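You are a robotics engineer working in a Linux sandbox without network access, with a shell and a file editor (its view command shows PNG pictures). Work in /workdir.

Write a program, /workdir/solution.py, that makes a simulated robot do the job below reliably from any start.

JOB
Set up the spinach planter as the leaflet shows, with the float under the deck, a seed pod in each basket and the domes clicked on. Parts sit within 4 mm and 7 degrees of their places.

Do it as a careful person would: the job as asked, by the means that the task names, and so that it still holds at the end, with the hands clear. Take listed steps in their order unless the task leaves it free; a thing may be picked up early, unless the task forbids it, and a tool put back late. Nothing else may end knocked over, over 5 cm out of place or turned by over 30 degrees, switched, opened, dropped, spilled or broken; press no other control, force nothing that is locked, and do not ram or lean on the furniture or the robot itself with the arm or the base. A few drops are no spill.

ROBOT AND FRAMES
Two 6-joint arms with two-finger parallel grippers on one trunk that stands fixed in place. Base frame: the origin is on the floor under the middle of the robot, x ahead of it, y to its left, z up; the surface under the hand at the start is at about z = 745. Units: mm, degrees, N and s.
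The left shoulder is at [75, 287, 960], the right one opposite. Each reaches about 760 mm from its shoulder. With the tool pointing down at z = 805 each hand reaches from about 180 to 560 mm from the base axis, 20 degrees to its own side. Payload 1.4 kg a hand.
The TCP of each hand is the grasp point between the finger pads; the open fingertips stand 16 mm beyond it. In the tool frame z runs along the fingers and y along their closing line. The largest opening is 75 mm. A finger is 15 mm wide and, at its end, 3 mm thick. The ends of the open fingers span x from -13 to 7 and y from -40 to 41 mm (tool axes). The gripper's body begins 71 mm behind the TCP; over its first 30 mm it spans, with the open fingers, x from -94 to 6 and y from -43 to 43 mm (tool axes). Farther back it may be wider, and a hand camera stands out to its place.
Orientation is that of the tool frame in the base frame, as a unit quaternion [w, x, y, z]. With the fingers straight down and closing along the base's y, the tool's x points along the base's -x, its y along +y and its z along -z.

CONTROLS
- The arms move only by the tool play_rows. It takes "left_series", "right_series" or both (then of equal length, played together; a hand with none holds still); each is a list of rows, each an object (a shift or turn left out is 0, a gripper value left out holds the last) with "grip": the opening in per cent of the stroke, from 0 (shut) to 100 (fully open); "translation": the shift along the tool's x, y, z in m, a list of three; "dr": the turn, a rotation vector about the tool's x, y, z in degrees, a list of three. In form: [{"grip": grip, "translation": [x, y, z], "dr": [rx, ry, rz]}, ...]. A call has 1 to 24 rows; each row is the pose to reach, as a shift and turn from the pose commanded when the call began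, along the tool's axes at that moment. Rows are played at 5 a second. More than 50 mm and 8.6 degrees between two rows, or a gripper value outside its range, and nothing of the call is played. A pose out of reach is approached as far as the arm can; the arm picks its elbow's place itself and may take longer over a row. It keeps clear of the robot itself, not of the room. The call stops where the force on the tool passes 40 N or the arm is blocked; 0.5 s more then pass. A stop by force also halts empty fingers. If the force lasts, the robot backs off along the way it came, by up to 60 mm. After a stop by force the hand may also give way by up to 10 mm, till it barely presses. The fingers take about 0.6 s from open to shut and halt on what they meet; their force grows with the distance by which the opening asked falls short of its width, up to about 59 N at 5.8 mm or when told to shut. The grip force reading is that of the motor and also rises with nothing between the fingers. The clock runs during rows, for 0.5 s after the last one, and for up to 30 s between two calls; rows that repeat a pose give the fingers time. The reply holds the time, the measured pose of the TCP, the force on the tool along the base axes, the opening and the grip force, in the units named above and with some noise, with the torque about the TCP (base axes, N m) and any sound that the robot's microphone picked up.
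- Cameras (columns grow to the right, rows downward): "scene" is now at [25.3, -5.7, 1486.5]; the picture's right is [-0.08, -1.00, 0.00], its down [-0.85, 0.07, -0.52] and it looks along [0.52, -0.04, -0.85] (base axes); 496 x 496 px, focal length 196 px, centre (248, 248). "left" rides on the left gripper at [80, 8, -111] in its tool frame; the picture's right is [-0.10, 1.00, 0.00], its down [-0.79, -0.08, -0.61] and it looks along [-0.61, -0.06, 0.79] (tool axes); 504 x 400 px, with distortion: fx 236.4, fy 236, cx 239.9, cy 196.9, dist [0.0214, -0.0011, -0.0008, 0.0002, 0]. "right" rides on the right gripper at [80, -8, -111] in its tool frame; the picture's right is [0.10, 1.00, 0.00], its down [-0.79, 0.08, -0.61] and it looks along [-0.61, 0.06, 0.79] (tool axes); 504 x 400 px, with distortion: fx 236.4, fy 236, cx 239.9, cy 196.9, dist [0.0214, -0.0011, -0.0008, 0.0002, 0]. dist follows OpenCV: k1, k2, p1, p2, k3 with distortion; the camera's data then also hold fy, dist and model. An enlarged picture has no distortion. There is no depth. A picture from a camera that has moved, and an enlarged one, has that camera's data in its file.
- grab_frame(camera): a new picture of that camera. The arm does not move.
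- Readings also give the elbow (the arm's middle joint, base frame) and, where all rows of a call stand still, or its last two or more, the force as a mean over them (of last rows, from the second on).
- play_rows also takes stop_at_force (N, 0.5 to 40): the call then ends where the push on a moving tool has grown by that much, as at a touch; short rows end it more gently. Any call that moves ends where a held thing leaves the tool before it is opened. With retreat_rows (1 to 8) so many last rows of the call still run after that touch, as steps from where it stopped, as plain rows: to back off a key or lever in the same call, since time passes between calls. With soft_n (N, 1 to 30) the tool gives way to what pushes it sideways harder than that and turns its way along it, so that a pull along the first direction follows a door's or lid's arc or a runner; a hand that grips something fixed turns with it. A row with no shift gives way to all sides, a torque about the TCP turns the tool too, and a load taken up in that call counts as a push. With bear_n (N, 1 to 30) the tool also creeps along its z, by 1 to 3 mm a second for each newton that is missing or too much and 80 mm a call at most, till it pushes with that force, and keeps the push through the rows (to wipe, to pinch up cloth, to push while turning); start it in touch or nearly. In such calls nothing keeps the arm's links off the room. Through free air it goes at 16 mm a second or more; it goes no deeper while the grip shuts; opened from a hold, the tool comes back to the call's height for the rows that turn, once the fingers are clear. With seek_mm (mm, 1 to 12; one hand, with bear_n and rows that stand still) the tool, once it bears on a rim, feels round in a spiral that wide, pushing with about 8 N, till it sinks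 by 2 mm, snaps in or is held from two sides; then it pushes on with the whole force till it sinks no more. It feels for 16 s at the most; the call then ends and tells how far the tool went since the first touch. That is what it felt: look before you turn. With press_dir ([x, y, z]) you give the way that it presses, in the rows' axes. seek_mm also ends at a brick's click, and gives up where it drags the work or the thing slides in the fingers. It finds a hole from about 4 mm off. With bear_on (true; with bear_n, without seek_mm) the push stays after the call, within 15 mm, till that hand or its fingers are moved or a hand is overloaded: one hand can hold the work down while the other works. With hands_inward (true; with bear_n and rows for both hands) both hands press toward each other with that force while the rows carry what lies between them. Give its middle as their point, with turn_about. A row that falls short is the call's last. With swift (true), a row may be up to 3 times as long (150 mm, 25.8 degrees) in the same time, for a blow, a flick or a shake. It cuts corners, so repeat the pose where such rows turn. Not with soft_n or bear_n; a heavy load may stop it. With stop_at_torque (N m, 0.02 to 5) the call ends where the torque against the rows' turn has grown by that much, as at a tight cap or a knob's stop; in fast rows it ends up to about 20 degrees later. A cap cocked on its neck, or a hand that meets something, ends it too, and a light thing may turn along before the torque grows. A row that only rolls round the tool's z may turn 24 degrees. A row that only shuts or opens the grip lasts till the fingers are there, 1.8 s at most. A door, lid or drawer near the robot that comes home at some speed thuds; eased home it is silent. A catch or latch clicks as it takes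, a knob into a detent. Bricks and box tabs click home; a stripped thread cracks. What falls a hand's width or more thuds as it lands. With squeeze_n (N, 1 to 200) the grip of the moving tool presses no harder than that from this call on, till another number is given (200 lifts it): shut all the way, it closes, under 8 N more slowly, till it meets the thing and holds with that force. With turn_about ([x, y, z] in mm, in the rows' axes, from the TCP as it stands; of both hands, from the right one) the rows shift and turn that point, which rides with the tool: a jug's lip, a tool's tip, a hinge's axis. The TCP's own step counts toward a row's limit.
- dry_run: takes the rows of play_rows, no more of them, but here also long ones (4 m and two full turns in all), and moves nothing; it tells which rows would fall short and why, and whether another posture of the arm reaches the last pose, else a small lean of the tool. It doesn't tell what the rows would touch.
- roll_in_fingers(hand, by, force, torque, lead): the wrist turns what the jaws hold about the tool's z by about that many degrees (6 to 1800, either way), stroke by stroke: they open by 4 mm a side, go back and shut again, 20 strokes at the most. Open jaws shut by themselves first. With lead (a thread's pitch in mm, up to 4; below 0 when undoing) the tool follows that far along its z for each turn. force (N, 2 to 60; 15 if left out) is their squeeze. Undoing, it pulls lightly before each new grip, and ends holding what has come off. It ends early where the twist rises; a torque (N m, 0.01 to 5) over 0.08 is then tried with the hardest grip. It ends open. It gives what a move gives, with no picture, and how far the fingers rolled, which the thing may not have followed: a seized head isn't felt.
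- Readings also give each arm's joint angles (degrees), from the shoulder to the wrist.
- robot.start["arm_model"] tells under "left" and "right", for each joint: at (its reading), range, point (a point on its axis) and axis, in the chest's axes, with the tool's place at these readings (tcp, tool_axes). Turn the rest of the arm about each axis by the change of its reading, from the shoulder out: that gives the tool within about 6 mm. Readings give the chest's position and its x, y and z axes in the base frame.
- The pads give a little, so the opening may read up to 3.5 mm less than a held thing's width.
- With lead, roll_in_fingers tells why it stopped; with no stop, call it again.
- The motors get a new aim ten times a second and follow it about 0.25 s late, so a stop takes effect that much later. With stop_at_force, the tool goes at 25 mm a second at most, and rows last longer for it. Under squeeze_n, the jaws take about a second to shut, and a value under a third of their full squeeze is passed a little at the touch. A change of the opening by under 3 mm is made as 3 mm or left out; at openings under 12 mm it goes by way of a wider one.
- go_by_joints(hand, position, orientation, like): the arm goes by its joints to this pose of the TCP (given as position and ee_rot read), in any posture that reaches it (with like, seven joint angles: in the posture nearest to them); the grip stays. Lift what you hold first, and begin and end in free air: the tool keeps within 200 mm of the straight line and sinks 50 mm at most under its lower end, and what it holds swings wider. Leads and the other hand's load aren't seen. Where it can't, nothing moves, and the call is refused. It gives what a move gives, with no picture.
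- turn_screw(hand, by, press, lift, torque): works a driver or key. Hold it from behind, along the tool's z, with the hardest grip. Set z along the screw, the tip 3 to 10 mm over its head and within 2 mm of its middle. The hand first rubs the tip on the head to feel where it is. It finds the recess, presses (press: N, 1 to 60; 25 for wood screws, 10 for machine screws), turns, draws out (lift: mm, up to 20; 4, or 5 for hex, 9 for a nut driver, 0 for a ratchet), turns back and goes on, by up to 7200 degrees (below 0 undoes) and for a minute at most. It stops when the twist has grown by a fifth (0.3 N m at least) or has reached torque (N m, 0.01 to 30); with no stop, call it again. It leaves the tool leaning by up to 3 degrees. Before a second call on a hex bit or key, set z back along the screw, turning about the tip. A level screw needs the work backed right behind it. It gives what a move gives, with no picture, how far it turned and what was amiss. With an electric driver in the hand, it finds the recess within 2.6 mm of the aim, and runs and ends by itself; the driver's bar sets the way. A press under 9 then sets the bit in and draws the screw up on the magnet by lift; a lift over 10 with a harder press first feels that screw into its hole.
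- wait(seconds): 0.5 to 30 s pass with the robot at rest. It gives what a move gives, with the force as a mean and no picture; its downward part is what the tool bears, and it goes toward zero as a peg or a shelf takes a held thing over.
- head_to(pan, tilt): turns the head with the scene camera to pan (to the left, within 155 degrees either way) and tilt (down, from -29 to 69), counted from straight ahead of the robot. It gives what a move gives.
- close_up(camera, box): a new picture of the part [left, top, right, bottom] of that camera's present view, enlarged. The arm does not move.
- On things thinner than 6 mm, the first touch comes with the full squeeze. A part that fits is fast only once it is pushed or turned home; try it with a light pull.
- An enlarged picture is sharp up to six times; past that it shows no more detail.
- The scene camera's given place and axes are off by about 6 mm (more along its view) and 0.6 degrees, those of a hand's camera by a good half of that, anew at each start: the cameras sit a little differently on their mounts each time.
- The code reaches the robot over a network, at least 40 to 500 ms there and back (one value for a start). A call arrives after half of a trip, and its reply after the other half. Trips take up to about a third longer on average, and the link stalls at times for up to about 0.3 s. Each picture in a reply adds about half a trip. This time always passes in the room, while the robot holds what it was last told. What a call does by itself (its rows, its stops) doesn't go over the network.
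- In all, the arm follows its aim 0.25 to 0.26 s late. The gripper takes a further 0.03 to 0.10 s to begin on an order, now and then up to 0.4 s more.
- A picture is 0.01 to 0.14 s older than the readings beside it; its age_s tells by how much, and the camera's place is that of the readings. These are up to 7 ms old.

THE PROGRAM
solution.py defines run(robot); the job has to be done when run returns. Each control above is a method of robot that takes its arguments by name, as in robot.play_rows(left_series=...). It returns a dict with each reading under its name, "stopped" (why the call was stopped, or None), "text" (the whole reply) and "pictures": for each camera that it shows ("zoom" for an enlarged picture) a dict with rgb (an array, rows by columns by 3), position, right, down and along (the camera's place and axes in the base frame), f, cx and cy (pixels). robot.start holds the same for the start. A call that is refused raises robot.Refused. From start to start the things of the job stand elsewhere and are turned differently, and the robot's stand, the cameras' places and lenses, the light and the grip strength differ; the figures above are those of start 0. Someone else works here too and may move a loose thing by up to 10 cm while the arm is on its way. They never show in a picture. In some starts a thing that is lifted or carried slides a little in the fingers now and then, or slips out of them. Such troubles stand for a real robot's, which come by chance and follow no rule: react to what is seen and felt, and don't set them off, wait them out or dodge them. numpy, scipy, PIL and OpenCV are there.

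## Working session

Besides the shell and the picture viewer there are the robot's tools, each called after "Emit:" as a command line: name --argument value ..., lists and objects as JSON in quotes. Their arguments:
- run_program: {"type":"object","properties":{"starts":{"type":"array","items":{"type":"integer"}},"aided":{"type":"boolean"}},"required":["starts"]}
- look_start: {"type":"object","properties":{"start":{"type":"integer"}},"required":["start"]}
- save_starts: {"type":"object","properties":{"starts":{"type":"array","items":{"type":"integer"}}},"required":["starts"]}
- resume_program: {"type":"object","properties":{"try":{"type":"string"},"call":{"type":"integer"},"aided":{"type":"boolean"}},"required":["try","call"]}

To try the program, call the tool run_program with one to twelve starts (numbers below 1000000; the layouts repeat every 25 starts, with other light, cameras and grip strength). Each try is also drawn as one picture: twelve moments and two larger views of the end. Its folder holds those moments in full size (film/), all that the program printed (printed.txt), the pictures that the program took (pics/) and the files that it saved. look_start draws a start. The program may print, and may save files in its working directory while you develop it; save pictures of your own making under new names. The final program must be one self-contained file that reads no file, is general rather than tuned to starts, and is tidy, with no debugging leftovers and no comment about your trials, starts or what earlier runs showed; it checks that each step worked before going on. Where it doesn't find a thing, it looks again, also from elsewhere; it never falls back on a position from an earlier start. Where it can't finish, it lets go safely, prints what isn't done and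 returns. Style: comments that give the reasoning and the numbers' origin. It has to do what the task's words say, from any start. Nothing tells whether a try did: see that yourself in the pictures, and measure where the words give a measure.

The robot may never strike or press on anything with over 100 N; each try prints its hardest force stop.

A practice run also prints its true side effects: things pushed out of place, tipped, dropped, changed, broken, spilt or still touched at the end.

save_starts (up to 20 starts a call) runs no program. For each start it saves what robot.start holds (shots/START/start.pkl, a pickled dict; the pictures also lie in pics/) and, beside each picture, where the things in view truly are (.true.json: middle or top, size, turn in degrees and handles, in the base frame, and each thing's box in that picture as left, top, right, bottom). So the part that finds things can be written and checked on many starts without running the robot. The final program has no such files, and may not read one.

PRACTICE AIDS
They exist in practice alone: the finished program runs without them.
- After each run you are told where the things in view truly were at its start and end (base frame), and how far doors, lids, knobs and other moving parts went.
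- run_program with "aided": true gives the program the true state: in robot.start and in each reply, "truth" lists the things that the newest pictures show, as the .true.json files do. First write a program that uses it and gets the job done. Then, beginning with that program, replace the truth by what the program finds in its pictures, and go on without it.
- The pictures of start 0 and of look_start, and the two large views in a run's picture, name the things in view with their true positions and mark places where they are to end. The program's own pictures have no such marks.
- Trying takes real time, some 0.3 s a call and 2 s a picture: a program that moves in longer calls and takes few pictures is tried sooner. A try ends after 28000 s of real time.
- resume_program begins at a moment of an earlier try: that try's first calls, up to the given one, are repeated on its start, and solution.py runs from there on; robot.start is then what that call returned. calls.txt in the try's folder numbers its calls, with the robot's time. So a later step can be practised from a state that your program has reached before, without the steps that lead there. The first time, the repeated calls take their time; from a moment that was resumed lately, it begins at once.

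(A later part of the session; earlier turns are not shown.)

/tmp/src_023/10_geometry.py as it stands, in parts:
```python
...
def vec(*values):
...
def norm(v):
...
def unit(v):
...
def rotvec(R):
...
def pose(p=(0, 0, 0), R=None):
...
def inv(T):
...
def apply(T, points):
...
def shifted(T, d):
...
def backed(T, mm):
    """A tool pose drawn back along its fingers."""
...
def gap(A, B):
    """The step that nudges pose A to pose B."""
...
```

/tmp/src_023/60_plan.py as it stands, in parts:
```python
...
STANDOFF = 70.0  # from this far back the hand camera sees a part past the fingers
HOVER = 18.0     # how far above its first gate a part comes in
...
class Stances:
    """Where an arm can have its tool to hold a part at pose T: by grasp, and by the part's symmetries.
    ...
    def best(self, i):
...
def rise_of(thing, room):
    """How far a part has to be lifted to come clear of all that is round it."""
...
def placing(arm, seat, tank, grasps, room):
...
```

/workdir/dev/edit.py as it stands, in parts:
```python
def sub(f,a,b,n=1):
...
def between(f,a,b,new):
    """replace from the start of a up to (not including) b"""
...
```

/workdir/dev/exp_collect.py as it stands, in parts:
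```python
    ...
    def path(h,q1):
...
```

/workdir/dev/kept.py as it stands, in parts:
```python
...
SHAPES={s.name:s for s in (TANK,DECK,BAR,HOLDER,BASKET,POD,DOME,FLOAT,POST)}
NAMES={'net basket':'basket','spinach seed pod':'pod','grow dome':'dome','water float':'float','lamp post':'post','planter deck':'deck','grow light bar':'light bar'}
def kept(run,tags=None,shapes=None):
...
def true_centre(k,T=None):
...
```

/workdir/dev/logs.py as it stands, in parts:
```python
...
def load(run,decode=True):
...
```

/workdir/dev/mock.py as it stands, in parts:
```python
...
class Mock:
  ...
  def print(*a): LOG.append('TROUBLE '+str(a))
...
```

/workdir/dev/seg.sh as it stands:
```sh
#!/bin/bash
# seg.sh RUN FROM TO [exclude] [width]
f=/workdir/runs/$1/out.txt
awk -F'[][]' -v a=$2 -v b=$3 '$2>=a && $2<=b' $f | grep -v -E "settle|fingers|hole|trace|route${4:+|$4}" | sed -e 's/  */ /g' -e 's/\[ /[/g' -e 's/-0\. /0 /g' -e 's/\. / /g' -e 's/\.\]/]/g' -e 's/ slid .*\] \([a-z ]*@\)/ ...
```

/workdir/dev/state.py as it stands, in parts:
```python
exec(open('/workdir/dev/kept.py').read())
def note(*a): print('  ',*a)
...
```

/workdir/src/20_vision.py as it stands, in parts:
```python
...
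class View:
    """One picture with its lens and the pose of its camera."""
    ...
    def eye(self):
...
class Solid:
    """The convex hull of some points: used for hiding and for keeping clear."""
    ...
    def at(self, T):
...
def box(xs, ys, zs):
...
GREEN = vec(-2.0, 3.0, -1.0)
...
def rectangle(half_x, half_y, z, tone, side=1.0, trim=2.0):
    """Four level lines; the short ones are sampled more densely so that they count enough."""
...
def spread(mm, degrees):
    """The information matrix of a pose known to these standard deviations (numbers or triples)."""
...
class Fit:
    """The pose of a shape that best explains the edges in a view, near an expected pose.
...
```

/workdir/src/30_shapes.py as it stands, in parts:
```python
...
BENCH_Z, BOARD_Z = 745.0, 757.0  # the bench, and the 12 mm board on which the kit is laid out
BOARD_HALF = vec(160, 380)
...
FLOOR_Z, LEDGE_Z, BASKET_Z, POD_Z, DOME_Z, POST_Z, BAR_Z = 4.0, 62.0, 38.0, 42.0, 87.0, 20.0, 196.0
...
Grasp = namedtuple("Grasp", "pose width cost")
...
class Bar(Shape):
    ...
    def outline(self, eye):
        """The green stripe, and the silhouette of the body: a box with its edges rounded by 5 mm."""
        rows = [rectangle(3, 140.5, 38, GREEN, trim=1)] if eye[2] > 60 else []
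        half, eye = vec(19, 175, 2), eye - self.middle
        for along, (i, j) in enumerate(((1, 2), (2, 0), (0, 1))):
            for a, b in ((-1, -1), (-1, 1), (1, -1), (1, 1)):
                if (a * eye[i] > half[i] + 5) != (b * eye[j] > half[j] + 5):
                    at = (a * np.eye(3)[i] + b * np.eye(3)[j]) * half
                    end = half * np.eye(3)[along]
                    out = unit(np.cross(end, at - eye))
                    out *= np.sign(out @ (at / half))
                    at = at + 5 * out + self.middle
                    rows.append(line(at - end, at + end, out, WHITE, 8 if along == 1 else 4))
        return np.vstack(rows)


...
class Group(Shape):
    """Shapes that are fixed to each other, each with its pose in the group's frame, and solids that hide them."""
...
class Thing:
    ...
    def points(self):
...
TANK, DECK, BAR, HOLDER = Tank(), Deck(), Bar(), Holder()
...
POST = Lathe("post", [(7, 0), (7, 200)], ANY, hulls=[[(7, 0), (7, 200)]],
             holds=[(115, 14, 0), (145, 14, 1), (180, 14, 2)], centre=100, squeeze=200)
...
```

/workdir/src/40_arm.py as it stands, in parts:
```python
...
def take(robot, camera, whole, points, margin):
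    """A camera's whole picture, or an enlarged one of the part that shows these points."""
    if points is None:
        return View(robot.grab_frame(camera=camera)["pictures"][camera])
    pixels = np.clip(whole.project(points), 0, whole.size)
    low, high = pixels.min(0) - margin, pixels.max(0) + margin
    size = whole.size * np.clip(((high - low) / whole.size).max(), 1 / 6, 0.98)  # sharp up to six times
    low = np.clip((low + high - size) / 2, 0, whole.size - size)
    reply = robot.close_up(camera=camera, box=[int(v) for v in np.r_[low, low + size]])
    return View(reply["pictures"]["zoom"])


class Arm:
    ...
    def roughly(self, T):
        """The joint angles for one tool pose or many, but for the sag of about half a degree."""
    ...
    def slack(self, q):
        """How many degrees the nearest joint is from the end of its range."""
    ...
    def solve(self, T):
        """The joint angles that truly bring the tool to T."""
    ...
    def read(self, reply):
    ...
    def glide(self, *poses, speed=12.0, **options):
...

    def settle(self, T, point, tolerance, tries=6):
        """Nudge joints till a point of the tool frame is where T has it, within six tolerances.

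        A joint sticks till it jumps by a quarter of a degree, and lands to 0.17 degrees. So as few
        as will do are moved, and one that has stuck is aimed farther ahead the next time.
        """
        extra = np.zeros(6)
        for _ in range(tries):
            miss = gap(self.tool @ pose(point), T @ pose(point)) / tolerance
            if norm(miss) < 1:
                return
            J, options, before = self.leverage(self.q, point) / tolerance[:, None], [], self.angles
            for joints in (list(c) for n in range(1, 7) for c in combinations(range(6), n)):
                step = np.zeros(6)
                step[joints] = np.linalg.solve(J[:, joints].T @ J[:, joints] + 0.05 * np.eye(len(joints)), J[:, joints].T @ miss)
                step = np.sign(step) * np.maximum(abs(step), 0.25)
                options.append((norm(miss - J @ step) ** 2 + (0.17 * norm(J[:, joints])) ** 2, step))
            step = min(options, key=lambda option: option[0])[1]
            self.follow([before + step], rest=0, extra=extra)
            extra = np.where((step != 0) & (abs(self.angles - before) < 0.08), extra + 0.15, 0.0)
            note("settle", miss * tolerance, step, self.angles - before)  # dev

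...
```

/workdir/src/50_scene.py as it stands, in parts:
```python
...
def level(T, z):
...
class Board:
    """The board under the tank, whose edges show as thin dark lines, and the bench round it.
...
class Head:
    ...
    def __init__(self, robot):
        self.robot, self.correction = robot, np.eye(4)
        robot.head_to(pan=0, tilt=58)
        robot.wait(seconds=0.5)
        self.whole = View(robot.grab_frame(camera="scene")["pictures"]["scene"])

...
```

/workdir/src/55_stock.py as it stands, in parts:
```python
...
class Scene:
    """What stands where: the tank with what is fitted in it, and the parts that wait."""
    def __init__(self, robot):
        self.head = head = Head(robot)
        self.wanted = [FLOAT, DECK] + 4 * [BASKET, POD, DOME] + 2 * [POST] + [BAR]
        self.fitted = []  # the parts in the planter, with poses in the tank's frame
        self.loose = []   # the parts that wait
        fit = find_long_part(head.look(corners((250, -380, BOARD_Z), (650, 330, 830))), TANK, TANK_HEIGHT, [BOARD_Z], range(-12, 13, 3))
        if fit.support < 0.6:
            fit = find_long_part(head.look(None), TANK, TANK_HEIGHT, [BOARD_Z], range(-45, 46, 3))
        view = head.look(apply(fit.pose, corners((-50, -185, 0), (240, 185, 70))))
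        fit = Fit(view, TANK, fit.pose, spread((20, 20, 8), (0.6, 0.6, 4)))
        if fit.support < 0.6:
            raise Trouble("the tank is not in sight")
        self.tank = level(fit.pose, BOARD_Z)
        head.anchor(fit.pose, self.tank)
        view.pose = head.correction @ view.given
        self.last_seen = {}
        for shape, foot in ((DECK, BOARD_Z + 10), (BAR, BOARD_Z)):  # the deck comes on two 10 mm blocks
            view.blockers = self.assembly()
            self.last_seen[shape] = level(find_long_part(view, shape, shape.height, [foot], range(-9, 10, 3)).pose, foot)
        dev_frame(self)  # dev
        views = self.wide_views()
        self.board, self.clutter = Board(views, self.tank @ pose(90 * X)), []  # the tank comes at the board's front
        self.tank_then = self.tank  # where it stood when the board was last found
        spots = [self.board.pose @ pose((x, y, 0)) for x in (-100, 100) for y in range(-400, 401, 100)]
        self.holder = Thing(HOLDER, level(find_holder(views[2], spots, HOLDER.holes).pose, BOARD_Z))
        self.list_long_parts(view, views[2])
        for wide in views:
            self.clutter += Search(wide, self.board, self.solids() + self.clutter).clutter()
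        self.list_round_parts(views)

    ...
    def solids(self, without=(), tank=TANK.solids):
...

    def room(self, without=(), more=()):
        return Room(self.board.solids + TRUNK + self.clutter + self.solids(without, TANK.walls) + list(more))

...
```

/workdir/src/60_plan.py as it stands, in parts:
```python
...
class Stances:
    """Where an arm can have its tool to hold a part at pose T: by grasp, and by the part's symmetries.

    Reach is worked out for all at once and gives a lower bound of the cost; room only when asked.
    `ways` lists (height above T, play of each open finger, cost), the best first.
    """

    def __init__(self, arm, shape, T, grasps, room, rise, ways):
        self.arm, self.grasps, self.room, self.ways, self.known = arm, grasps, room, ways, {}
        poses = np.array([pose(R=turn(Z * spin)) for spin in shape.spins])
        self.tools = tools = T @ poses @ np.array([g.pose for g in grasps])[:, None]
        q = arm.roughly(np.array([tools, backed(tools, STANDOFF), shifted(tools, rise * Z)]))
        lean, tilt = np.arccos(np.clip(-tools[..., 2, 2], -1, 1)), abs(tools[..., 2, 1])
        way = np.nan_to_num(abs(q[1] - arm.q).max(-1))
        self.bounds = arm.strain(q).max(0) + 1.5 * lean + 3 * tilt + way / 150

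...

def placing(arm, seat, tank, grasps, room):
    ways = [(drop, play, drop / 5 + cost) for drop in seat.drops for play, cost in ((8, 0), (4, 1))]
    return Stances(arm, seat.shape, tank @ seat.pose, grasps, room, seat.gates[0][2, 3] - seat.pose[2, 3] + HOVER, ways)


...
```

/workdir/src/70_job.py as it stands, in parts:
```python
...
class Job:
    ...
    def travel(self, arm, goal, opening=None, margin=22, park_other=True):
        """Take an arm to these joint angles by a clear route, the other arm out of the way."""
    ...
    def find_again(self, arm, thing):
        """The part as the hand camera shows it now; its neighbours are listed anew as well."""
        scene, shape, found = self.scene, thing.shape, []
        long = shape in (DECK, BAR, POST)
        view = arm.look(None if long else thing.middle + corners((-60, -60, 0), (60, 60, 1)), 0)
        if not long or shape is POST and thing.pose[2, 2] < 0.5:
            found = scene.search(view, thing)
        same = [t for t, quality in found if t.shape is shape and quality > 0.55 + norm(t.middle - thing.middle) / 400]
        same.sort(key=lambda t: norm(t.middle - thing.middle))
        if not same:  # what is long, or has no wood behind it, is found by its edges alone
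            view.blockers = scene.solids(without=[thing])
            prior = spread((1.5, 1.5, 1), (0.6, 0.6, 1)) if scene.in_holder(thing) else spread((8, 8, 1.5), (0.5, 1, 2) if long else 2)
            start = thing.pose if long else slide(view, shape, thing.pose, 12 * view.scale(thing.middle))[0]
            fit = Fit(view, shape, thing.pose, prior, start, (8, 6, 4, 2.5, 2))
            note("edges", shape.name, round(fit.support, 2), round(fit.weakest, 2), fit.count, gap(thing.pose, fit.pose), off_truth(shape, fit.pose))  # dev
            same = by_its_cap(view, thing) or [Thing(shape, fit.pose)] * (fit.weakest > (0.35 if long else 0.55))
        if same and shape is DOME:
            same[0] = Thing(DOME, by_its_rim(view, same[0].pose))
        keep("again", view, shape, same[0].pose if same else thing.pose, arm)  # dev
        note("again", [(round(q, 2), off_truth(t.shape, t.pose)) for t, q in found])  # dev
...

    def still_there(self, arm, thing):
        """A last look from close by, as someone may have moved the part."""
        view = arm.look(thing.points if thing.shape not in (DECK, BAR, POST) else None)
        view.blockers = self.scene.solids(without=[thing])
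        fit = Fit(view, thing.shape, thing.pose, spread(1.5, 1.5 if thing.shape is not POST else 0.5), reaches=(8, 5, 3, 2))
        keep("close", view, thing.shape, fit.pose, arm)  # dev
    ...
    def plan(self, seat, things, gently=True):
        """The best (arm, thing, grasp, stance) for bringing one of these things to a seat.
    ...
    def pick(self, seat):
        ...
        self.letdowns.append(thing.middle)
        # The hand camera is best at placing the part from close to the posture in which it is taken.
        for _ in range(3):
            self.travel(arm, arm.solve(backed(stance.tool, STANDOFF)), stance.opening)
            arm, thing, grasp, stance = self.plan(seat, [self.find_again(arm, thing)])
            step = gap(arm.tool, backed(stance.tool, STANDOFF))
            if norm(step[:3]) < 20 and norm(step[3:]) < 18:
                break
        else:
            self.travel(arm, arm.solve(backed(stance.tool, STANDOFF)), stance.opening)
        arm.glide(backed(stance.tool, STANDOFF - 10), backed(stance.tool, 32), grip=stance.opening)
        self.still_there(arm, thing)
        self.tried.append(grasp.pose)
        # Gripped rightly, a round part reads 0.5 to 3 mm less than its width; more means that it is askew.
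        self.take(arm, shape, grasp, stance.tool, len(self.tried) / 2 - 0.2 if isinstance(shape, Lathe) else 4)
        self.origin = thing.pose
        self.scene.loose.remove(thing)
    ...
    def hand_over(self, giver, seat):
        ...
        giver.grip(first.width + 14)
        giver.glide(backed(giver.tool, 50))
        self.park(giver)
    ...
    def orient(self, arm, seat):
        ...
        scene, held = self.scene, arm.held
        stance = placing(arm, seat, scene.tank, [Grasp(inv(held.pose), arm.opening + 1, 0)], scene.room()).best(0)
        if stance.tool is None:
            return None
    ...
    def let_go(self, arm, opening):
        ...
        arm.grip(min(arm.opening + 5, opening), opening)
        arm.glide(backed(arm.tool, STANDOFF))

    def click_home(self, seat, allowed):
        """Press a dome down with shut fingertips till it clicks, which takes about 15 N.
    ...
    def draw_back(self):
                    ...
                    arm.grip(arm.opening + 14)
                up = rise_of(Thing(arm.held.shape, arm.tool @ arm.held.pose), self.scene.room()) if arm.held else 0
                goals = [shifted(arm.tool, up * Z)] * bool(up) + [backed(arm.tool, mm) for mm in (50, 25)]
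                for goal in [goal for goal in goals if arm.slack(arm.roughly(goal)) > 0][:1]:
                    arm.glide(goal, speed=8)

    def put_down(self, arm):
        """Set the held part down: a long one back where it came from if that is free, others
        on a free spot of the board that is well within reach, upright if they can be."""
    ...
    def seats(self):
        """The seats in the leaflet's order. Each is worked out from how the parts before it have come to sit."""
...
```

View /tmp/a.png

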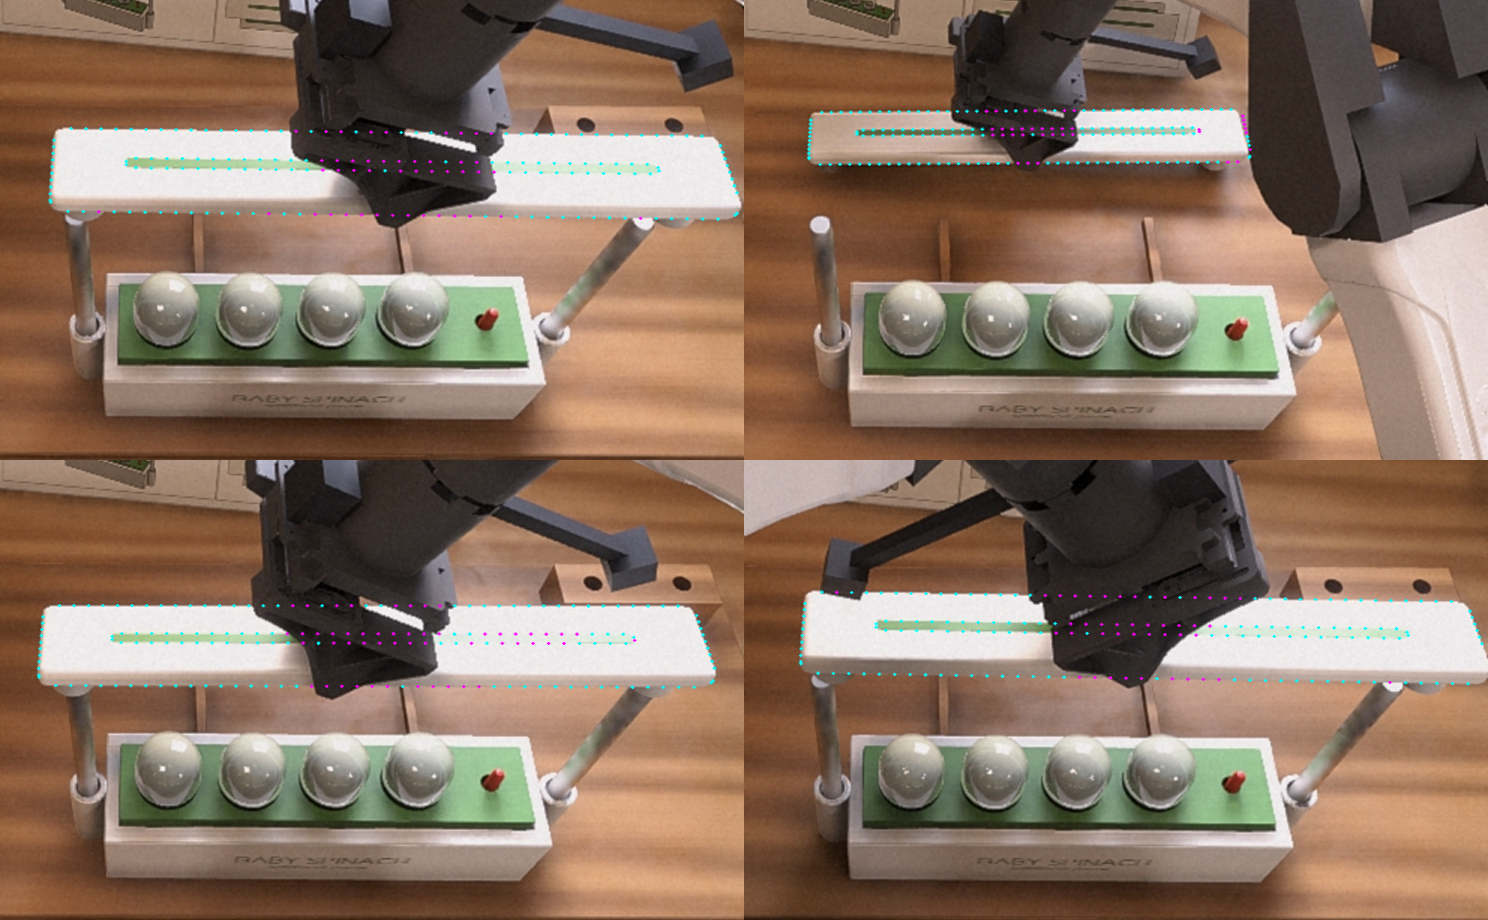

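```bash
cd /workdir && cat > /tmp/t15.py <<'EOF'
exec(open('/workdir/dev/kept.py').read())
import glob,os
out=[]
for r in sorted(glob.glob('/workdir/runs/02[34]_start*')):
    run=os.path.basename(r)
    K=kept(run,['held','seated'],['light bar','post'])
    B=[k for k in K if k['shape'] is BAR and k['v'].size[0]==496 and k['v'].eye[2]>1400 and k['T'][2,3]>940]
    if not B: continue
    k=B[-1]; H=[k for k in B if k['tag']=='held'][-1]
    for q in (k,H):
        q['v'].fingers=[]
        f=Fit(q['v'],BAR,q['T'],spread(10,(2,0.3,2))); e,t=true_centre(q,f.pose); ray=unit(f.pose[:3,3]-q['v'].eye)
        q['r']='%s d=%.1f roll %.1f'%((e-ray*(e@ray)).round(1),e@ray,rotvec(f.pose)[0])
    P=[gap(np.eye(4),inv(q['tank'])@q['T'])[3:5].round(1) for q in K if q['shape'] is POST and q['tag']=='seated' and norm(true_centre(q)[0])<8]
    print(run[2:].replace('_start',':'),'seated',k['r'],'| held',H['r'],'| posts',*P[-2:], 'tank',k['tank'][:2,3].round())
EOF
python3 /tmp/t15.py
```

```text
3:1 seated [1.  0.8 0.8] d=-1.7 roll -0.0 | held [0.5 0.4 0.4] d=-2.6 roll -0.3 | posts [0.3 0.1] [ 0.  -0.1] tank [376.  73.]
3:11 seated [ 1.3 -0.6  0.9] d=-1.2 roll -0.3 | held [ 0.6 -0.8  0.5] d=-3.0 roll 0.3 | posts [0.3 0.1] [0.  0.2] tank [ 334. -138.]
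3:3 seated [0.5 1.4 0.6] d=-2.8 roll -0.1 | held [0.2 2.3 0.5] d=-4.1 roll -1.3 | posts [-0.1 -0. ] [-0.5 -0.1] tank [412.  74.]
3:5 seated [ 0.4 -1.3  0.5] d=-2.5 roll 0.1 | held [-0.1 -2.   0.1] d=-3.1 roll 0.1 | posts [ 0.7 -0.2] [ 0.3 -0.2] tank [418. -66.]
3:6 seated [0.5 1.7 0.5] d=-2.1 roll -0.3 | held [0.5 2.1 0.5] d=-2.2 roll -0.2 | posts [-0.2 -0.2] [-0.6 -0. ] tank [361.  66.]
4:25 seated [ 0.9 -1.2  0.6] d=-1.7 roll 0.0 | held [ 0.9 -1.1  0.6] d=-1.8 roll 0.2 | posts [0.6 0.1] [ 0.1 -0.2] tank [374. -23.]
4:27 seated [ 0.4 -0.7  0.4] d=-2.4 roll 0.0 | held [ 0.5 -0.8  0.4] d=-1.8 roll -0.1 | posts [ 0.4 -0.1] [ 0.1 -0.2] tank [ 314. -137.]
4:29 seated [-1.  -4.9  0.5] d=-5.9 roll 1.4 | held [-0.8 -5.4  0.7] d=-6.2 roll 0.9 | posts [1.5 0. ] [ 1.1 -0.7] tank [ 315. -128.]
4:32 seated [0.4 1.6 0.5] d=-2.7 roll -0.7 | held [0.1 2.3 0.4] d=-3.0 roll -0.6 | posts [-0.4 -0.2] [-0.6 -0.1] tank [406.  82.]
4:33 seated [-0.2  0.1 -0.1] d=-2.8 roll -0.0 | held [ 0.4 -0.4  0.3] d=-2.9 roll 0.1 | posts [ 0.3 -0.3] [-0.1 -0.4] tank [414. -30.]
4:34 seated [ 0.7 -1.4  0.7] d=-1.5 roll -0.0 | held [ 0.6 -1.6  0.6] d=-1.7 roll -0.3 | posts [0.6 0.1] [ 0.1 -0.1] tank [414. -70.]
4:35 seated [0.5 0.6 0.3] d=-2.4 roll -0.0 | held [0.3 0.3 0.2] d=-2.8 roll 0.1 | posts [-0.  -0.2] [-0.4  0. ] tank [377.  14.]
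```

```bash
cd /workdir && cat > /tmp/t16.py <<'EOF'
exec(open('/workdir/dev/kept.py').read())
import glob,os
for r in sorted(glob.glob('/workdir/runs/02[34]_start*')):
    run=os.path.basename(r)
    if not os.path.exists(r+'/state16.pkl'): continue
    st=pickle.load(open(r+'/state16.pkl','rb'))
    K=kept(run,['seated'],['light bar']); k=K[0]; v=k['v']; v.blockers=[]
    fitted=[Thing(SHAPES[n],T) for n,T in k['fitted']]
    posts=[(POST,pose(apply(t.pose,50*Z)*(1,1,0)+POST_Z*Z)) for t in fitted if t.shape is POST]
    G=Group([(TANK,np.eye(4))]+[(t.shape,t.pose) for t in fitted if t.shape is DECK]+posts,[s for t in fitted if t.shape not in (DECK,POST) for s in t.solids])
    f=Fit(v,G,k['tank'],spread(5,1.5)); f2=Fit(v,G,k['tank'],spread(5,1.5),f.pose,(2,2,2))
    C=k['tank']@inv(f.pose); q=K[-1]; q['v'].pose=C@q['v'].pose
    b=Fit(q['v'],BAR,q['T'],spread(10,(2,0.3,2)),C@q['T']); e,t=true_centre(q,b.pose); ray=unit(b.pose[:3,3]-q['v'].eye)
    print(run[2:].replace('_start',':'),'anchor',rotvec(st['correction']).round(1),'posts',round(f.support,2),gap(k['tank'],f.pose).round(1),gap(k['tank'],f2.pose)[3:5].round(1),'bar %s d=%.1f roll %.1f'%((e-ray*(e@ray)).round(1),e@ray,rotvec(b.pose)[0]))
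EOF
python3 /tmp/t16.py
```

```text
3:1 anchor [-0.5  0.4 -0. ] posts 0.85 [ 0.4  0.2 -0.2  0.2 -0.2  0.1] [ 0.2 -0.2] bar [1.4 1.2 1. ] d=-1.5 roll -0.1
3:11 anchor [0.4 0.7 0. ] posts 0.87 [-0.3  0.3  0.9  0.2 -0.1  0.1] [ 0.2 -0.1] bar [1.4 0.1 0.7] d=-0.5 roll -0.4
3:3 anchor [-0.2 -0.2  0. ] posts 0.81 [ 0.6 -0.1 -0.5 -0.2 -0.2 -0.2] [-0.2 -0.2] bar [1.  0.6 0.8] d=-3.2 roll 0.1
3:5 anchor [-0.  -0.3  0. ] posts 0.9 [ 0.5  0.4  0.7  0.6 -0.5  0.3] [ 0.6 -0.5] bar [1.2 0.5 0.8] d=-1.6 roll -0.4
3:6 anchor [-0.1  0.1 -0. ] posts 0.83 [ 0.4 -0.2 -0.  -0.4 -0.3 -0.2] [-0.4 -0.3] bar [1.  0.4 0.7] d=-2.1 roll 0.0
4:25 anchor [-0.2  0.3 -0. ] posts 0.82 [ 0.8  0.1 -1.   0.4 -0.1  0.1] [ 0.4 -0.1] bar [ 1.2 -0.   0.7] d=-2.8 roll -0.3
4:27 anchor [0.8 0.3 0. ] posts 0.88 [-0.1  0.3  0.8  0.3 -0.2  0.1] [ 0.3 -0.2] bar [0.7 0.2 0.3] d=-1.6 roll -0.2
4:29 anchor [ 1.2 -0.7 -0. ] posts 0.87 [-0.8  1.4  3.   1.4 -0.5  0.6] [ 1.4 -0.5] bar [ 0.1 -0.6  0.2] d=-3.9 roll 0.3
4:32 anchor [-1.1 -0.7  0. ] posts 0.89 [ 0.2 -0.3  0.4 -0.5 -0.3 -0.3] [-0.5 -0.3] bar [ 0.9 -0.   0.6] d=-2.3 roll -0.3
4:33 anchor [ 0.3 -0.2 -0. ] posts 0.86 [ 0.7  0.  -0.4  0.1 -0.3  0.1] [ 0.2 -0.3] bar [0.4 0.6 0.2] d=-3.0 roll -0.1
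4:34 anchor [ 0.3 -0.1 -0. ] posts 0.85 [ 0.2  0.2  0.1  0.4 -0.1  0.2] [ 0.4 -0.1] bar [ 0.8 -0.3  0.7] d=-1.5 roll -0.3
4:35 anchor [-0.   0.3 -0. ] posts 0.88 [ 0.8 -0.  -0.6 -0.2 -0.3 -0.1] [-0.2 -0.3] bar [ 1.  -0.1  0.6] d=-2.7 roll 0.1
```

```bash
cd /workdir && cat > /tmp/t17.py <<'EOF'
exec(open('/workdir/dev/kept.py').read())
import glob,os
res={}
for r in sorted(glob.glob('/workdir/runs/02[34]_start*')):
    run=os.path.basename(r)
    if not os.path.exists(r+'/state16.pkl'): continue
    st=pickle.load(open(r+'/state16.pkl','rb')); s0=pickle.load(open(r+'/state00.pkl','rb'))
    K=kept(run,['seated'],['light bar']); k=K[0]; v=k['v']; v.blockers=[]
    fitted=[Thing(SHAPES[n],T) for n,T in k['fitted']]
    posts=[(POST,pose(apply(t.pose,50*Z)*(1,1,0)+POST_Z*Z)) for t in fitted if t.shape is POST]
    G=Group([(TANK,np.eye(4))]+[(t.shape,t.pose) for t in fitted if t.shape is DECK]+posts,[s for t in fitted if t.shape not in (DECK,POST) for s in t.solids])
    f=Fit(v,G,k['tank'],spread(5,1.5)); true=rotvec(k['tank']@inv(f.pose)@st['correction'])[:2]
    L=load(run,False); zs=[x for x in L[:14] if x[0]=='close_up']; p=dict(zs[1][2]['pictures']['zoom']); p['rgb']=cv2.imdecode(p['rgb'],1); view=View(p)
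    T=inv(s0['correction'])@s0['tank']; line_=[]
    for tilt in ((0.6,0.6),(0.4,0.4),(0.25,0.4),(0.15,0.3)):
        g=Fit(view,TANK,level(T,T[2,3]),spread((20,20,8),(*tilt,4)),T); got=rotvec(level(g.pose,757)@inv(g.pose))[:2]
        res.setdefault(tilt,[]).append(got-true); line_.append((got-true).round(1))
    res.setdefault('now',[]).append(rotvec(s0['correction'])[:2]-true); res.setdefault('none',[]).append(-true)
    print(run[2:].replace('_start',':'),true.round(1),*line_)
for k,v in res.items(): print(k,np.mean(v,0),np.std(v,0))
EOF
python3 /tmp/t17.py
```

```text
3:1 [-0.7  0.6] [ 0.3 -0.3] [ 0.5 -0.5] [ 0.6 -0.5] [ 0.6 -0.6]
3:11 [0.2 0.8] [ 0.1 -0.2] [-0.1 -0.5] [-0.2 -0.6] [-0.2 -0.7]
3:3 [0.  0.1] [-0.2 -0.2] [-0.1 -0.2] [-0.1 -0.2] [-0.1 -0.2]
3:5 [-0.6  0.2] [ 0.5 -0.5] [ 0.6 -0.5] [ 0.6 -0.5] [ 0.6 -0.4]
3:6 [0.3 0.3] [-0.4 -0.3] [-0.3 -0.3] [-0.3 -0.3] [-0.3 -0.3]
4:25 [-0.5  0.5] [ 0.4 -0.4] [ 0.5 -0.4] [ 0.5 -0.4] [ 0.5 -0.5]
4:27 [0.6 0.5] [ 0.1 -0.2] [-0.2 -0.3] [-0.4 -0.4] [-0.5 -0.4]
4:29 [-0.2 -0.2] [ 0.4 -0.3] [ 0.3 -0.2] [ 0.2 -0.2] [ 0.2 -0.1]
4:32 [-0.6 -0.5] [ 0.1 -0.1] [0.3 0.1] [0.5 0.1] [0.6 0.2]
4:33 [0.1 0.1] [ 0.1 -0.3] [-0.  -0.2] [-0.1 -0.2] [-0.1 -0.2]
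4:34 [-0. -0.] [ 0.2 -0.3] [ 0.2 -0.2] [ 0.1 -0.2] [ 0.1 -0.1]
4:35 [0.2 0.6] [-0.2 -0.4] [-0.2 -0.5] [-0.2 -0.5] [-0.2 -0.6]
(0.6, 0.6) [ 0.13 -0.29] [0.26 0.1 ]
(0.4, 0.4) [ 0.11 -0.31] [0.3  0.17]
(0.25, 0.4) [ 0.1  -0.32] [0.35 0.18]
(0.15, 0.3) [ 0.1  -0.32] [0.38 0.24]
now [ 0.18 -0.25] [0.5  0.13]
none [ 0.1  -0.24] [0.4  0.36]
```

```bash
cd /workdir && grep -A9 "^\[778\] PRINT" runs/024_start29/out.txt | cut -c1-200 | head -24; cat src/10_geometry.py | sed -n 1,90p
```

```text
[778] PRINT need at least one  to concatenate; trying again
[778] PRINT  in outline
    return np.vstack(rows)
           ~~~~~~~~~^^^^^^
    return _nx.concatenate(arrs, 0, dtype=dtype, casting=casting)
           ~~~~~~~~~~~~~~~^^^^^^^^^^^^^^^^^^^^^^^^^^^^^^^^^^^^^^^
ValueError: need at least one  to concatenate

[779] route right 4 [([ 318., -114., 1044.]), ([  79., -514., 1043.]), ([  79., -514., 1043.])]
[780] SLIDE light bar [-1.8  4.2  0.6] [59.0, -494.0, 1032.0] 19
from collections import namedtuple
from copy import copy
from functools import lru_cache
from itertools import combinations, product

import cv2
import numpy as np
from scipy.linalg import eigh
from scipy.spatial import ConvexHull
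from scipy.spatial.distance import cdist
from scipy.spatial.transform import Rotation

# ---------------------------------------------------------------------------
# Rigid geometry. A pose is a 4 x 4 matrix; lengths are mm, angles degrees.
# ---------------------------------------------------------------------------
X, Y, Z = np.eye(3)
HANDS = ("left", "right")
OTHER = {"left": "right", "right": "left"}
SIDE = {"left": 1.0, "right": -1.0}


def vec(*values):
    return np.array(values, float)


def norm(v):
    return float(np.linalg.norm(v))


def unit(v):
    return np.asarray(v, float) / max(norm(v), 1e-12)


def turn(rotvec):
    """Rotation matrix of a rotation vector in degrees."""
    return cv2.Rodrigues(np.radians(np.asarray(rotvec, float)))[0]


def rotvec(R):
    return Rotation.from_matrix(R[:3, :3]).as_rotvec(degrees=True)


def angle(a, b):
    return float(np.degrees(np.arctan2(norm(np.cross(a, b)), np.dot(a, b))))


def swing(a, b):
    """The least rotation that takes direction a to direction b."""
    axis = np.cross(a, b)
    if norm(axis) < 1e-9:
        axis = np.cross(a, X if abs(a[0]) < 0.9 else Y)
    return turn(unit(axis) * angle(a, b))


def pose(p=(0, 0, 0), R=None):
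    T = np.eye(4)
    T[:3, 3] = p
    if R is not None:
        T[:3, :3] = R
    return T


def inv(T):
    return pose(-T[:3, :3].T @ T[:3, 3], T[:3, :3].T)


def apply(T, points):
    return np.asarray(points, float) @ T[:3, :3].T + T[:3, 3]


def shifted(T, d):
    T = T.copy()
    T[..., :3, 3] += d
    return T


def backed(T, mm):
    """A tool pose drawn back along its fingers."""
    return shifted(T, -mm * T[..., :3, 2])


def nudged(T, step):
    """T shifted by step[:3] and turned about its own origin by step[3:], in base axes."""
    return pose(T[:3, 3] + step[:3], turn(step[3:]) @ T[:3, :3])


def gap(A, B):
    """The step that nudges pose A to pose B."""
    return np.r_[B[:3, 3] - A[:3, 3], rotvec(B[:3, :3] @ A[:3, :3].T)]
```

```bash
cd /workdir && cat > /tmp/e6.py <<'EOF'
exec(open('/workdir/dev/edit.py').read())
sub('3','''        rows = [rectangle(3, 140.5, 38, GREEN, trim=1)] if eye[2] > 60 else []
        half, eye = vec(19, 175, 2), eye - self.middle''','''        rows = [rectangle(3, 141, 38, GREEN, trim=1)[:None if eye[2] > 60 else 0]]
        half, eye = vec(19, 175.6, 2), eye - self.middle''')
sub('s','fit = Fit(view, TANK, fit.pose, spread((20, 20, 8), (0.6, 0.6, 4)))','fit = Fit(view, TANK, level(fit.pose, BOARD_Z), spread((20, 20, 8), (0.6, 0.6, 4)), fit.pose)')
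EOF
python3 /tmp/e6.py; sed -n 91,146p src/10_geometry.py; cat dev/mock.py | head -40
```

```text
def heading(v):
    return float(np.degrees(np.arctan2(v[1], v[0])))


def tool_axes(yaw, lean=0.0):
    """Fingers down, then leant about their closing line so that they point towards `yaw`."""
    return turn(Z * yaw) @ turn(Y * -lean) @ np.diag([-1.0, 1.0, -1.0])


# ---------------------------------------------------------------------------
# Arm kinematics, read off robot.start["arm_model"]. Both arms are described
# alike by six angles: base yaw, shoulder, elbow, wrist pitch, wrist yaw, roll.
# ---------------------------------------------------------------------------
BASE = {hand: vec(60, 300 * SIDE[hand], 960) for hand in HANDS}
SHOULDER_OUT, UPPER_ARM = 20.0, 264.0
FOREARM, FOREARM_BEND = float(np.hypot(245, 60)), float(np.degrees(np.arctan2(60, 245)))
WRIST, HAND_LENGTH, TCP_OFFSET = 74.0, 166.3, 44.0
LOWEST = vec(-140, -80, 16, -88, -88, -118)
HIGHEST = vec(140, 118, 175, 88, 88, 118)


def links(hand, q):
    """The frames after each of the six joints, and last the tool's pose."""
    frames = [pose(BASE[hand], turn(Z * q[0]))]
    for offset, spin in (((SHOULDER_OUT, 0, 0), Y * q[1]), ((0, 0, UPPER_ARM), Y * q[2]),
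                         ((-60, 0, 245), Y * q[3]), ((0, 0, WRIST), X * q[4]),
                         ((0, 0, 0), Z * q[5]), ((TCP_OFFSET, 0, HAND_LENGTH), Z * 0)):
        frames.append(frames[-1] @ pose(offset, turn(spin)))
    return frames


def forward(hand, q):
    return links(hand, q)[-1]


def inverse(hand, T):
    """The joint angles (elbow up) for one tool pose or an array of them; NaN where the arm is too short."""
    wrist = T[..., :3, 3] - TCP_OFFSET * T[..., :3, 0] - HAND_LENGTH * T[..., :3, 2] - BASE[hand]
    yaw = np.arctan2(wrist[..., 1], wrist[..., 0])
    c, s = np.cos(yaw)[..., None], np.sin(yaw)[..., None]
    ahead, aside = c * T[..., 0, :3] + s * T[..., 1, :3], c * T[..., 1, :3] - s * T[..., 0, :3]
    pitch = np.arctan2(ahead[..., 2], T[..., 2, 2]) % (2 * np.pi)
    out = np.hypot(wrist[..., 0], wrist[..., 1]) - SHOULDER_OUT - WRIST * np.sin(pitch)
    up = wrist[..., 2] - WRIST * np.cos(pitch)
    c = (out ** 2 + up ** 2 - UPPER_ARM ** 2 - FOREARM ** 2) / (2 * UPPER_ARM * FOREARM)
    bend = np.arccos(np.where(abs(c) <= 1, c, np.nan))
    shoulder = np.arctan2(out, up) - np.arctan2(FOREARM * np.sin(bend), UPPER_ARM + FOREARM * c)
    elbow = bend + np.radians(FOREARM_BEND)
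    side, roll = -np.arcsin(np.clip(aside[..., 2], -1, 1)), np.arctan2(aside[..., 0], aside[..., 1])
    return np.degrees(np.stack([yaw, shoulder, elbow, pitch - shoulder - elbow, side, roll], -1))


def tool_of(reply, hand):
    w, x, y, z = reply[hand + "_ee_rot"]
    return pose(reply[hand + "_position"], Rotation.from_quat([x, y, z, w]).as_matrix())
exec(open('/workdir/dev/base.py').read())
import json,time
np.set_printoptions(precision=1,suppress=True,linewidth=200)
VERB=False; LOG=[]
def note(*a):
    if VERB or a[0] in('plan','meet','route','touch','place'): LOG.append(' '.join(str(x) for x in a).replace('array',''))
def keep(*a): pass
def dev_trace(e):
    import traceback
    if not isinstance(e,Trouble): traceback.print_exc()
def off_truth(*a): return ''
SH={'net basket':BASKET,'spinach seed pod':POD,'grow dome':DOME,'water float':FLOAT,'lamp post':POST,'planter deck':DECK,'grow light bar':BAR}
class Mock:
    class Refused(Exception): pass
    def __init__(s,layout):
        s.start=pickle.load(open(f'/workdir/shots/{layout}/start.pkl','rb')); s.T={h:tool_of(s.start,h) for h in HANDS}; s.w={h:75 for h in HANDS}; s.f={h:0 for h in HANDS}; s.width=0; s.calls=0; s.rows=0
    def reply(s):
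        r={'stopped':None,'text':'click','heard':'snap'}; s.calls+=1
        for h in HANDS:
            x,y,z,w=Rotation.from_matrix(s.T[h][:3,:3]).as_quat()
            r.update({h+'_position':s.T[h][:3,3],h+'_ee_rot':[w,x,y,z],h+'_gripper_width':s.w[h],h+'_gripper_force':s.f[h],h+'_force':[0,0,0],h+'_joint angles':[0]*7})
        return r
    def go_by_joints(s,**k): return s.reply()
    def play_rows(s,**k):
        for h in HANDS:
            if h+'_series' in k:
                a=s.job.arms[h]; s.rows+=len(k[h+'_series']); row=k[h+'_series'][-1]
                s.T[h]=forward(h,np.clip(a.q,a.aim-a.load-FRICTION,a.aim-a.load+FRICTION))
                if 'grip' in row: s.w[h]=s.width if 'squeeze_n' in k else row['grip']*.75; s.f[h]=50*('squeeze_n' in k)
        return s.reply()
def layout_things(layout):
    out={}
    for f in glob.glob(f'/workdir/shots/{layout}/pics/*.true.json'):
        for t in json.load(open(f))['things']: out[(t['name'],tuple(t['centre']))]=t
    return list(out.values())
def make(layout,seed=0):
    rng=np.random.default_rng(seed); R=Mock(layout); job=Job(R); R.job=job; ts=layout_things(layout); sc=job.scene=Scene.__new__(Scene)
    d=[t for t in ts if t['name']=='planter deck'][0]; sc.tank=pose((d['centre'][0]-100,d['centre'][1],757)); sc.fitted=[]
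    sc.board=Board.__new__(Board); sc.board.pose=sc.tank@pose((90,0,0))
    sc.board.solids=[box((0,2000),(-2000,2000),(0,BENCH_Z)),box(*zip(-BOARD_HALF,BOARD_HALF),(-20,0)).at(sc.board.pose)]
```

```bash
cd /workdir && cat > dev/state.py <<'EOF'
exec(open('/workdir/dev/kept.py').read())
def note(*a): pass
def keep(*a): pass
def off_truth(*a): return ''
def restore(run,k):
    st=pickle.load(open('/workdir/runs/%s/state%02d.pkl'%(run,k),'rb')); S=SHAPES
    class R: start=pickle.load(open('/workdir/shots/2/start.pkl','rb'))
    job=Job(R); sc=job.scene=Scene.__new__(Scene)
    sc.tank = st['tank']; sc.loose = [Thing(S[n], T) for n, T in st['loose']]; sc.fitted = [Thing(S[n], T) for n, T in st['fitted']]
    sc.holder = Thing(HOLDER, st['holder']); sc.clutter = [Solid(p) for p in st['clutter']]
    sc.wanted = [S[n] for n in st['wanted']]; sc.last_seen = {S[n]: T for n, T in st['last_seen'].items()}
    sc.board = Board.__new__(Board); sc.board.pose = st['board']
    sc.board.solids = [box((0, 2000), (-2000, 2000), (0, BENCH_Z)), box(*zip(-BOARD_HALF, BOARD_HALF), (-20, 0)).at(sc.board.pose)]
    for h, a in job.arms.items(): a.__dict__.update(st['arms'][h])
    return job,list(zip(range(k+1),job.seats()))[-1][1]
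EOF
cat > /tmp/t18.py <<'EOF'
exec(open('/workdir/dev/state.py').read())
job,seat=restore('024_start29',16); sc=job.scene; sc.loose=[]; arm=job.arms['right']
print(gap(np.eye(4),seat.pose),arm.limits)
for k in kept('024_start29',['held'],['light bar']):
    if k['n'] in (729,730,761,762,823,824):
        held=inv(k['tool'])@k['T']; st=placing(arm,seat,sc.tank,[Grasp(inv(held),48.5,0)],sc.room()); t=st.tools[0,0]
        print(k['n'],st.bounds.round(1),st.best(0).cost,*arm.roughly(np.array([t,backed(t,STANDOFF),shifted(t,47*Z)])).round())
EOF
python3 /tmp/t18.py
```

```text
[ -0.98  -3.31 196.     0.     0.    -0.16] (array([-139.8 ,  -80.  ,   16.02,  -87.79,  -88.  , -116.5 ]), array([140.  , 117.56, 175.  ,  88.  ,  85.84, 118.  ]))
729 [[2.8]] 3.1551166659081122 [ 28.   4.  99.  69. -20. -58.] [ 23.   4.  83.  85. -21. -63.] [ 28.   5.  87.  80. -20. -59.]
730 [[2.9]] 3.3046534820942126 [ 29.   6.  97.  69. -20. -57.] [ 25.   7.  81.  86. -20. -61.] [ 29.   7.  85.  80. -20. -57.]
761 [[1.5]] 1.9348820389977317 [ 27.   1. 104.  61. -29. -57.] [ 21.  -0.  91.  78. -30. -64.] [ 27.   2.  92.  72. -29. -57.]
762 [[1.7]] 2.1120016459307003 [ 28.   3. 102.  62. -28. -56.] [ 22.   2.  89.  79. -30. -63.] [ 28.   4.  90.  73. -28. -56.]
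823 [[inf]] inf [ 37.   7.  95.  72.  -3. -51.] [ 37.   8.  78.  88.  -3. -51.] [ 37.   8.  83.  83.  -3. -51.]
824 [[inf]] inf [ 38.   7.  95.  72.  -3. -50.] [ 37.   8.  78.  88.  -3. -50.] [ 37.   8.  83.  83.  -3. -50.]
```

```bash
cd /workdir && cat > /tmp/e7.py <<'EOF'
exec(open('/workdir/dev/edit.py').read())
sub('4','''    def settle(self''','''    def back_off(self, mm):
        """Draw the hand back along its fingers, by so much or as far as the joints allow."""
        goals = [backed(self.tool, part) for part in np.linspace(mm, 0, 8)]
        self.glide(max(goals, key=lambda T: self.slack(self.roughly(T)) > 1))

    def settle(self''')
sub('6','''    `ways` lists (height above T, play of each open finger, cost), the best first.
    """

    def __init__(self, arm, shape, T, grasps, room, rise, ways):''','''    `ways` lists (height above T, play of each open finger, cost), the best first. The hand also
    has to reach `rise` mm higher, and `back` mm back along its fingers.
    """

    def __init__(self, arm, shape, T, grasps, room, rise, ways, back=STANDOFF):''')
sub('6','np.array([tools, backed(tools, STANDOFF), shifted(tools, rise * Z)])','np.array([tools, backed(tools, back), shifted(tools, rise * Z)])')
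sub('6','''def placing(arm, seat, tank, grasps, room):''','''def placing(arm, seat, tank, grasps, room, back=STANDOFF):''')
sub('6','''    return Stances(arm, seat.shape, tank @ seat.pose, grasps, room, seat.gates[0][2, 3] - seat.pose[2, 3] + HOVER, ways)''',
'''    rise = seat.gates[0][2, 3] - seat.pose[2, 3] + HOVER
    return Stances(arm, seat.shape, tank @ seat.pose, grasps, room, rise, ways, back)''')
sub('7','''        stance = placing(arm, seat, scene.tank, [Grasp(inv(held.pose), arm.opening + 1, 0)], scene.room()).best(0)
''','''        # Less reach is asked for than in planning, as the part never sits in the fingers quite as planned.
        stance = placing(arm, seat, scene.tank, [Grasp(inv(held.pose), arm.opening + 1, 0)], scene.room(), 30).best(0)
''')
sub('7','''        arm.glide(backed(arm.tool, STANDOFF))

    def click''','''        arm.back_off(STANDOFF)

    def click''')
sub('7','giver.glide(backed(giver.tool, 50))','giver.back_off(50)')
between('7','''                up = rise_of(Thing(arm.held''','''    def put_down''','''                up = rise_of(Thing(arm.held.shape, arm.tool @ arm.held.pose), self.scene.room()) if arm.held else 0
                if up and arm.slack(arm.roughly(shifted(arm.tool, up * Z))) > 1:
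                    arm.glide(shifted(arm.tool, up * Z), speed=8)
                else:
                    arm.back_off(50)

''')
sub('7','''            view.blockers = scene.solids(without=[thing])
            prior''','''            view.blockers = scene.before(thing)
            prior''')
sub('7','''[Thing(shape, fit.pose)] * (fit.weakest > (0.35 if long else 0.55))''','''[Thing(shape, fit.pose)] * (fit.weakest > 0.35 if long else fit.support > 0.7)''')
sub('7','''        view.blockers = self.scene.solids(without=[thing])
        fit = Fit(view, thing.shape''','''        view.blockers = self.scene.before(thing)
        fit = Fit(view, thing.shape''')
sub('s','''    def room(self''','''    def before(self, thing):
        """The solids that may hide a loose part: the board too, if the part is down on the bench."""
        return self.solids(without=[thing]) + self.board.solids[1:] * bool(thing.points[:, 2].min() < BOARD_Z - 8)

    def room(self''')
between('7','''        # The hand camera is best at placing''','''        # Gripped rightly''','''        try:
            # The hand camera is best at placing the part from close to the posture in which it is taken.
            for _ in range(3):
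                self.travel(arm, arm.solve(backed(stance.tool, STANDOFF)), stance.opening)
                arm, thing, grasp, stance = self.plan(seat, [self.find_again(arm, thing)])
                step = gap(arm.tool, backed(stance.tool, STANDOFF))
                if norm(step[:3]) < 20 and norm(step[3:]) < 18:
                    break
            else:
                self.travel(arm, arm.solve(backed(stance.tool, STANDOFF)), stance.opening)
            arm.glide(backed(stance.tool, STANDOFF - 10), backed(stance.tool, 32), grip=stance.opening)
            self.still_there(arm, thing)
        finally:  # should another attempt be needed, it comes from another side
            self.tried.append(grasp.pose)
''')
EOF
python3 /tmp/e7.py; dev/seg.sh 024_start29 108 175 "survey|again|edges|close|reach" 165;  dev/seg.sh 024_start37 128 160 "survey|again|edges|close|reach" 165
```

```text
[108] held 0.95 0.82 151 5.0 [0.7 0.9 1.7 0.1 0.1 -0.1] deck@[415 -127 885] t0 ERR [-0.6 2.1 3.1] t0
[109] held 0.93 0.64 124 10.1 [0.9 -2.4 -0.7 0.2 0 -0.2] deck@[416 -129 884] t0 ERR [0.2 -0.5 2.1] t0
[109] place q [21 18 103 41 5 22] (-1.0658141036401503e-14, 37)
[118] held 0.95 0.48 107 7.4 [-0.7 -1.9 1.1 0.1 -0.1 0.1] deck@[308 -127 869] t0 ERR [-2.8 -1.5 4.5] t0
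[118] lined [1.9 1.7] 0.3
[125] held 0.9 0.46 102 1.0 [-0.6 0.2 0.1 0.1 -0.1 0.1] deck@[309 -126 868] t1 ERR [-2.5 -1.7 3.6] t0
[125] lined [1.1 1.6] 0.2
[132] held 0.93 0.46 105 0.6 [-0.5 0.2 1 0.1 -0.1 0.1] deck@[309 -126 869] t1 ERR [-2.5 -1.8 4.1] t0
[132] lined [0.6 2.9] 0.3
[134] held 0.88 0.48 99 1.6 [0.9 0.6 -1.5 0.1 0.1 0 ] deck@[310 -126 838] t0 ERR [-1 -1.4 1.6] t1
[134] lower [1.2 0.2] [0.8, -0.8, 0.6] deck@[309 -126 839] t0 ERR [-1.7 -1.3 3 ] t1
[141] held 0.87 0.51 99 1.7 [0.2 0.2 -1.2 0.2 0.1 0 ] deck@[313 -128 837] t0 ERR [-1.7 -0.6 1.8] t0
[141] lined [2.3 -0.2] 0.4
[148] held 0.89 0.62 100 0.4 [0.3 -0.2 -0.8 0.1 0.1 0.1] deck@[315 -127 839] t1 ERR [-1.6 -1.2 2.1] t0
[148] lined [0.4 3.5] 0.2
[150] held 0.81 0.59 90 1.9 [0.9 -0.3 0.1 0.2 0.2 0 ] deck@[316 -126 837] t1 ERR [-1.9 -0.8 2.9] t1
[150] lower [2 10.8] [-2.4, -3.6, 6.8] deck@[316 -126 837] t1 ERR [-2.2 -0.7 3.1] t1
[151] wiggled [5.1 0.8 7 0.2 -1.7 0.1] deck@[320 -126 836] t2 ERR [-2.6 -0.1 2.3] t2
[153] held 0.87 0.47 93 5.8 [1.5 -1.1 -0.1 0.2 -0.1 -0.1] deck@[322 -127 836] t2 ERR [-1.3 -1 2.1] t2
[153] lower [6.6 11.8] [-0.8, -1.5, 7.5] deck@[321 -127 837] t2 ERR [-1.9 -0.7 2.6] t2
[156] held 0.87 0.57 138 48.4 [-0.8 3.2 -0.4 -0.3 -0.2 0.1] deck@[414 -124 884] t0 ERR [-1 1.3 2.6] t0
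[156] TAKEN as slid deck@[414 -124 884] t0 ERR [-1 1.9 2.6] t0
[157] held 0.83 0.54 108 7.2 [1.5 -1.8 -0.8 0.2 -0.1 -0.1] deck@[415 -126 883] t0 ERR [-0.2 -0.5 2.4] t0
[157] place q [22 18 103 41 6 23] (-5.3290705182007514e-14, 37)
[166] held 0.94 0.73 106 3.4 [-0.5 -1.1 -0.7 0.1 -0.1 0.1] deck@[309 -127 867] t0 ERR [-1.5 -2 3.8] t0
[166] lined [2.1 1 ] 0.2
[173] held 0.96 0.73 109 1.6 [0.3 -0.9 -0.8 0.1 -0.1 0.1] deck@[310 -127 866] t1 ERR [-2.2 -1.3 3.4] t0
[173] lined [1.3 2.1] 0.3
[134] held 0.91 0.8 100 0.2 [0.3 -0.2 -0.2 0 0 0 ] deck@[324 -69 838] t1 ERR [0.7 -0.4 2 ] t1
[134] lined [1.8 1 ] 0.2
[141] held 0.86 0.68 95 1.3 [-0.8 0.1 0.9 0.2 0 -0.1] deck@[323 -69 837] t1 ERR [-0.8 -0.4 3 ] t0
[141] lined [0.7 -0.4] 0.2
[143] held 0.94 0.85 78 0.9 [-0.8 -0.1 1.6 0.2 0 0 ] deck@[322 -68 831] t1 ERR [-1.6 -0.6 3.6] t1
[143] lower [1.6 1.7] [0.1, -1.0, 1.6] deck@[322 -68 829] t1 ERR [-1 -0.7 2.2] t1
[145] held 0.94 0.85 78 1.6 [-0.2 -0.4 1.4 0.2 0 0 ] deck@[322 -68 831] t1 ERR [-1.6 -0.6 3.6] t1
[145] lower [2 4.5] [-3.0, -2.8, 1.5] deck@[322 -68 829] t1 ERR [-1.2 -0.6 2.5] t1
[148] held 0.89 0.65 145 11.1 [0.3 0.8 -0.4 -0.8 -0.1 -0.2] deck@[427 -70 884] t1 ERR [0.2 -0.4 1.2] t1
[149] held 0.92 0.75 121 0.2 [0 0 -0.4 0 -0.1 0 ] deck@[426 -70 884] t1 ERR [-0.1 -0.8 1.1] t1
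[149] place q [28 26 92 48 10 24] (0.0, 37)
[153] held 0.96 0.88 107 0.5 [-0.2 0.4 -0.1 0 0 0.1] deck@[323 -69 867] t0 ERR [-0.1 -0.8 2 ] t0
[153] lined [0.9 0.2] 0.3
[155] held 0.92 0.73 102 0.3 [-0.1 0.1 -0.6 0 0 0 ] deck@[321 -70 836] t0 ERR [-0.2 -1 2.4] t0
[155] lower [3.1 -1.9] [-2.2, -2.5, -1.3] deck@[321 -70 837] t0 ERR [-0.4 -1 2.8] t0
```

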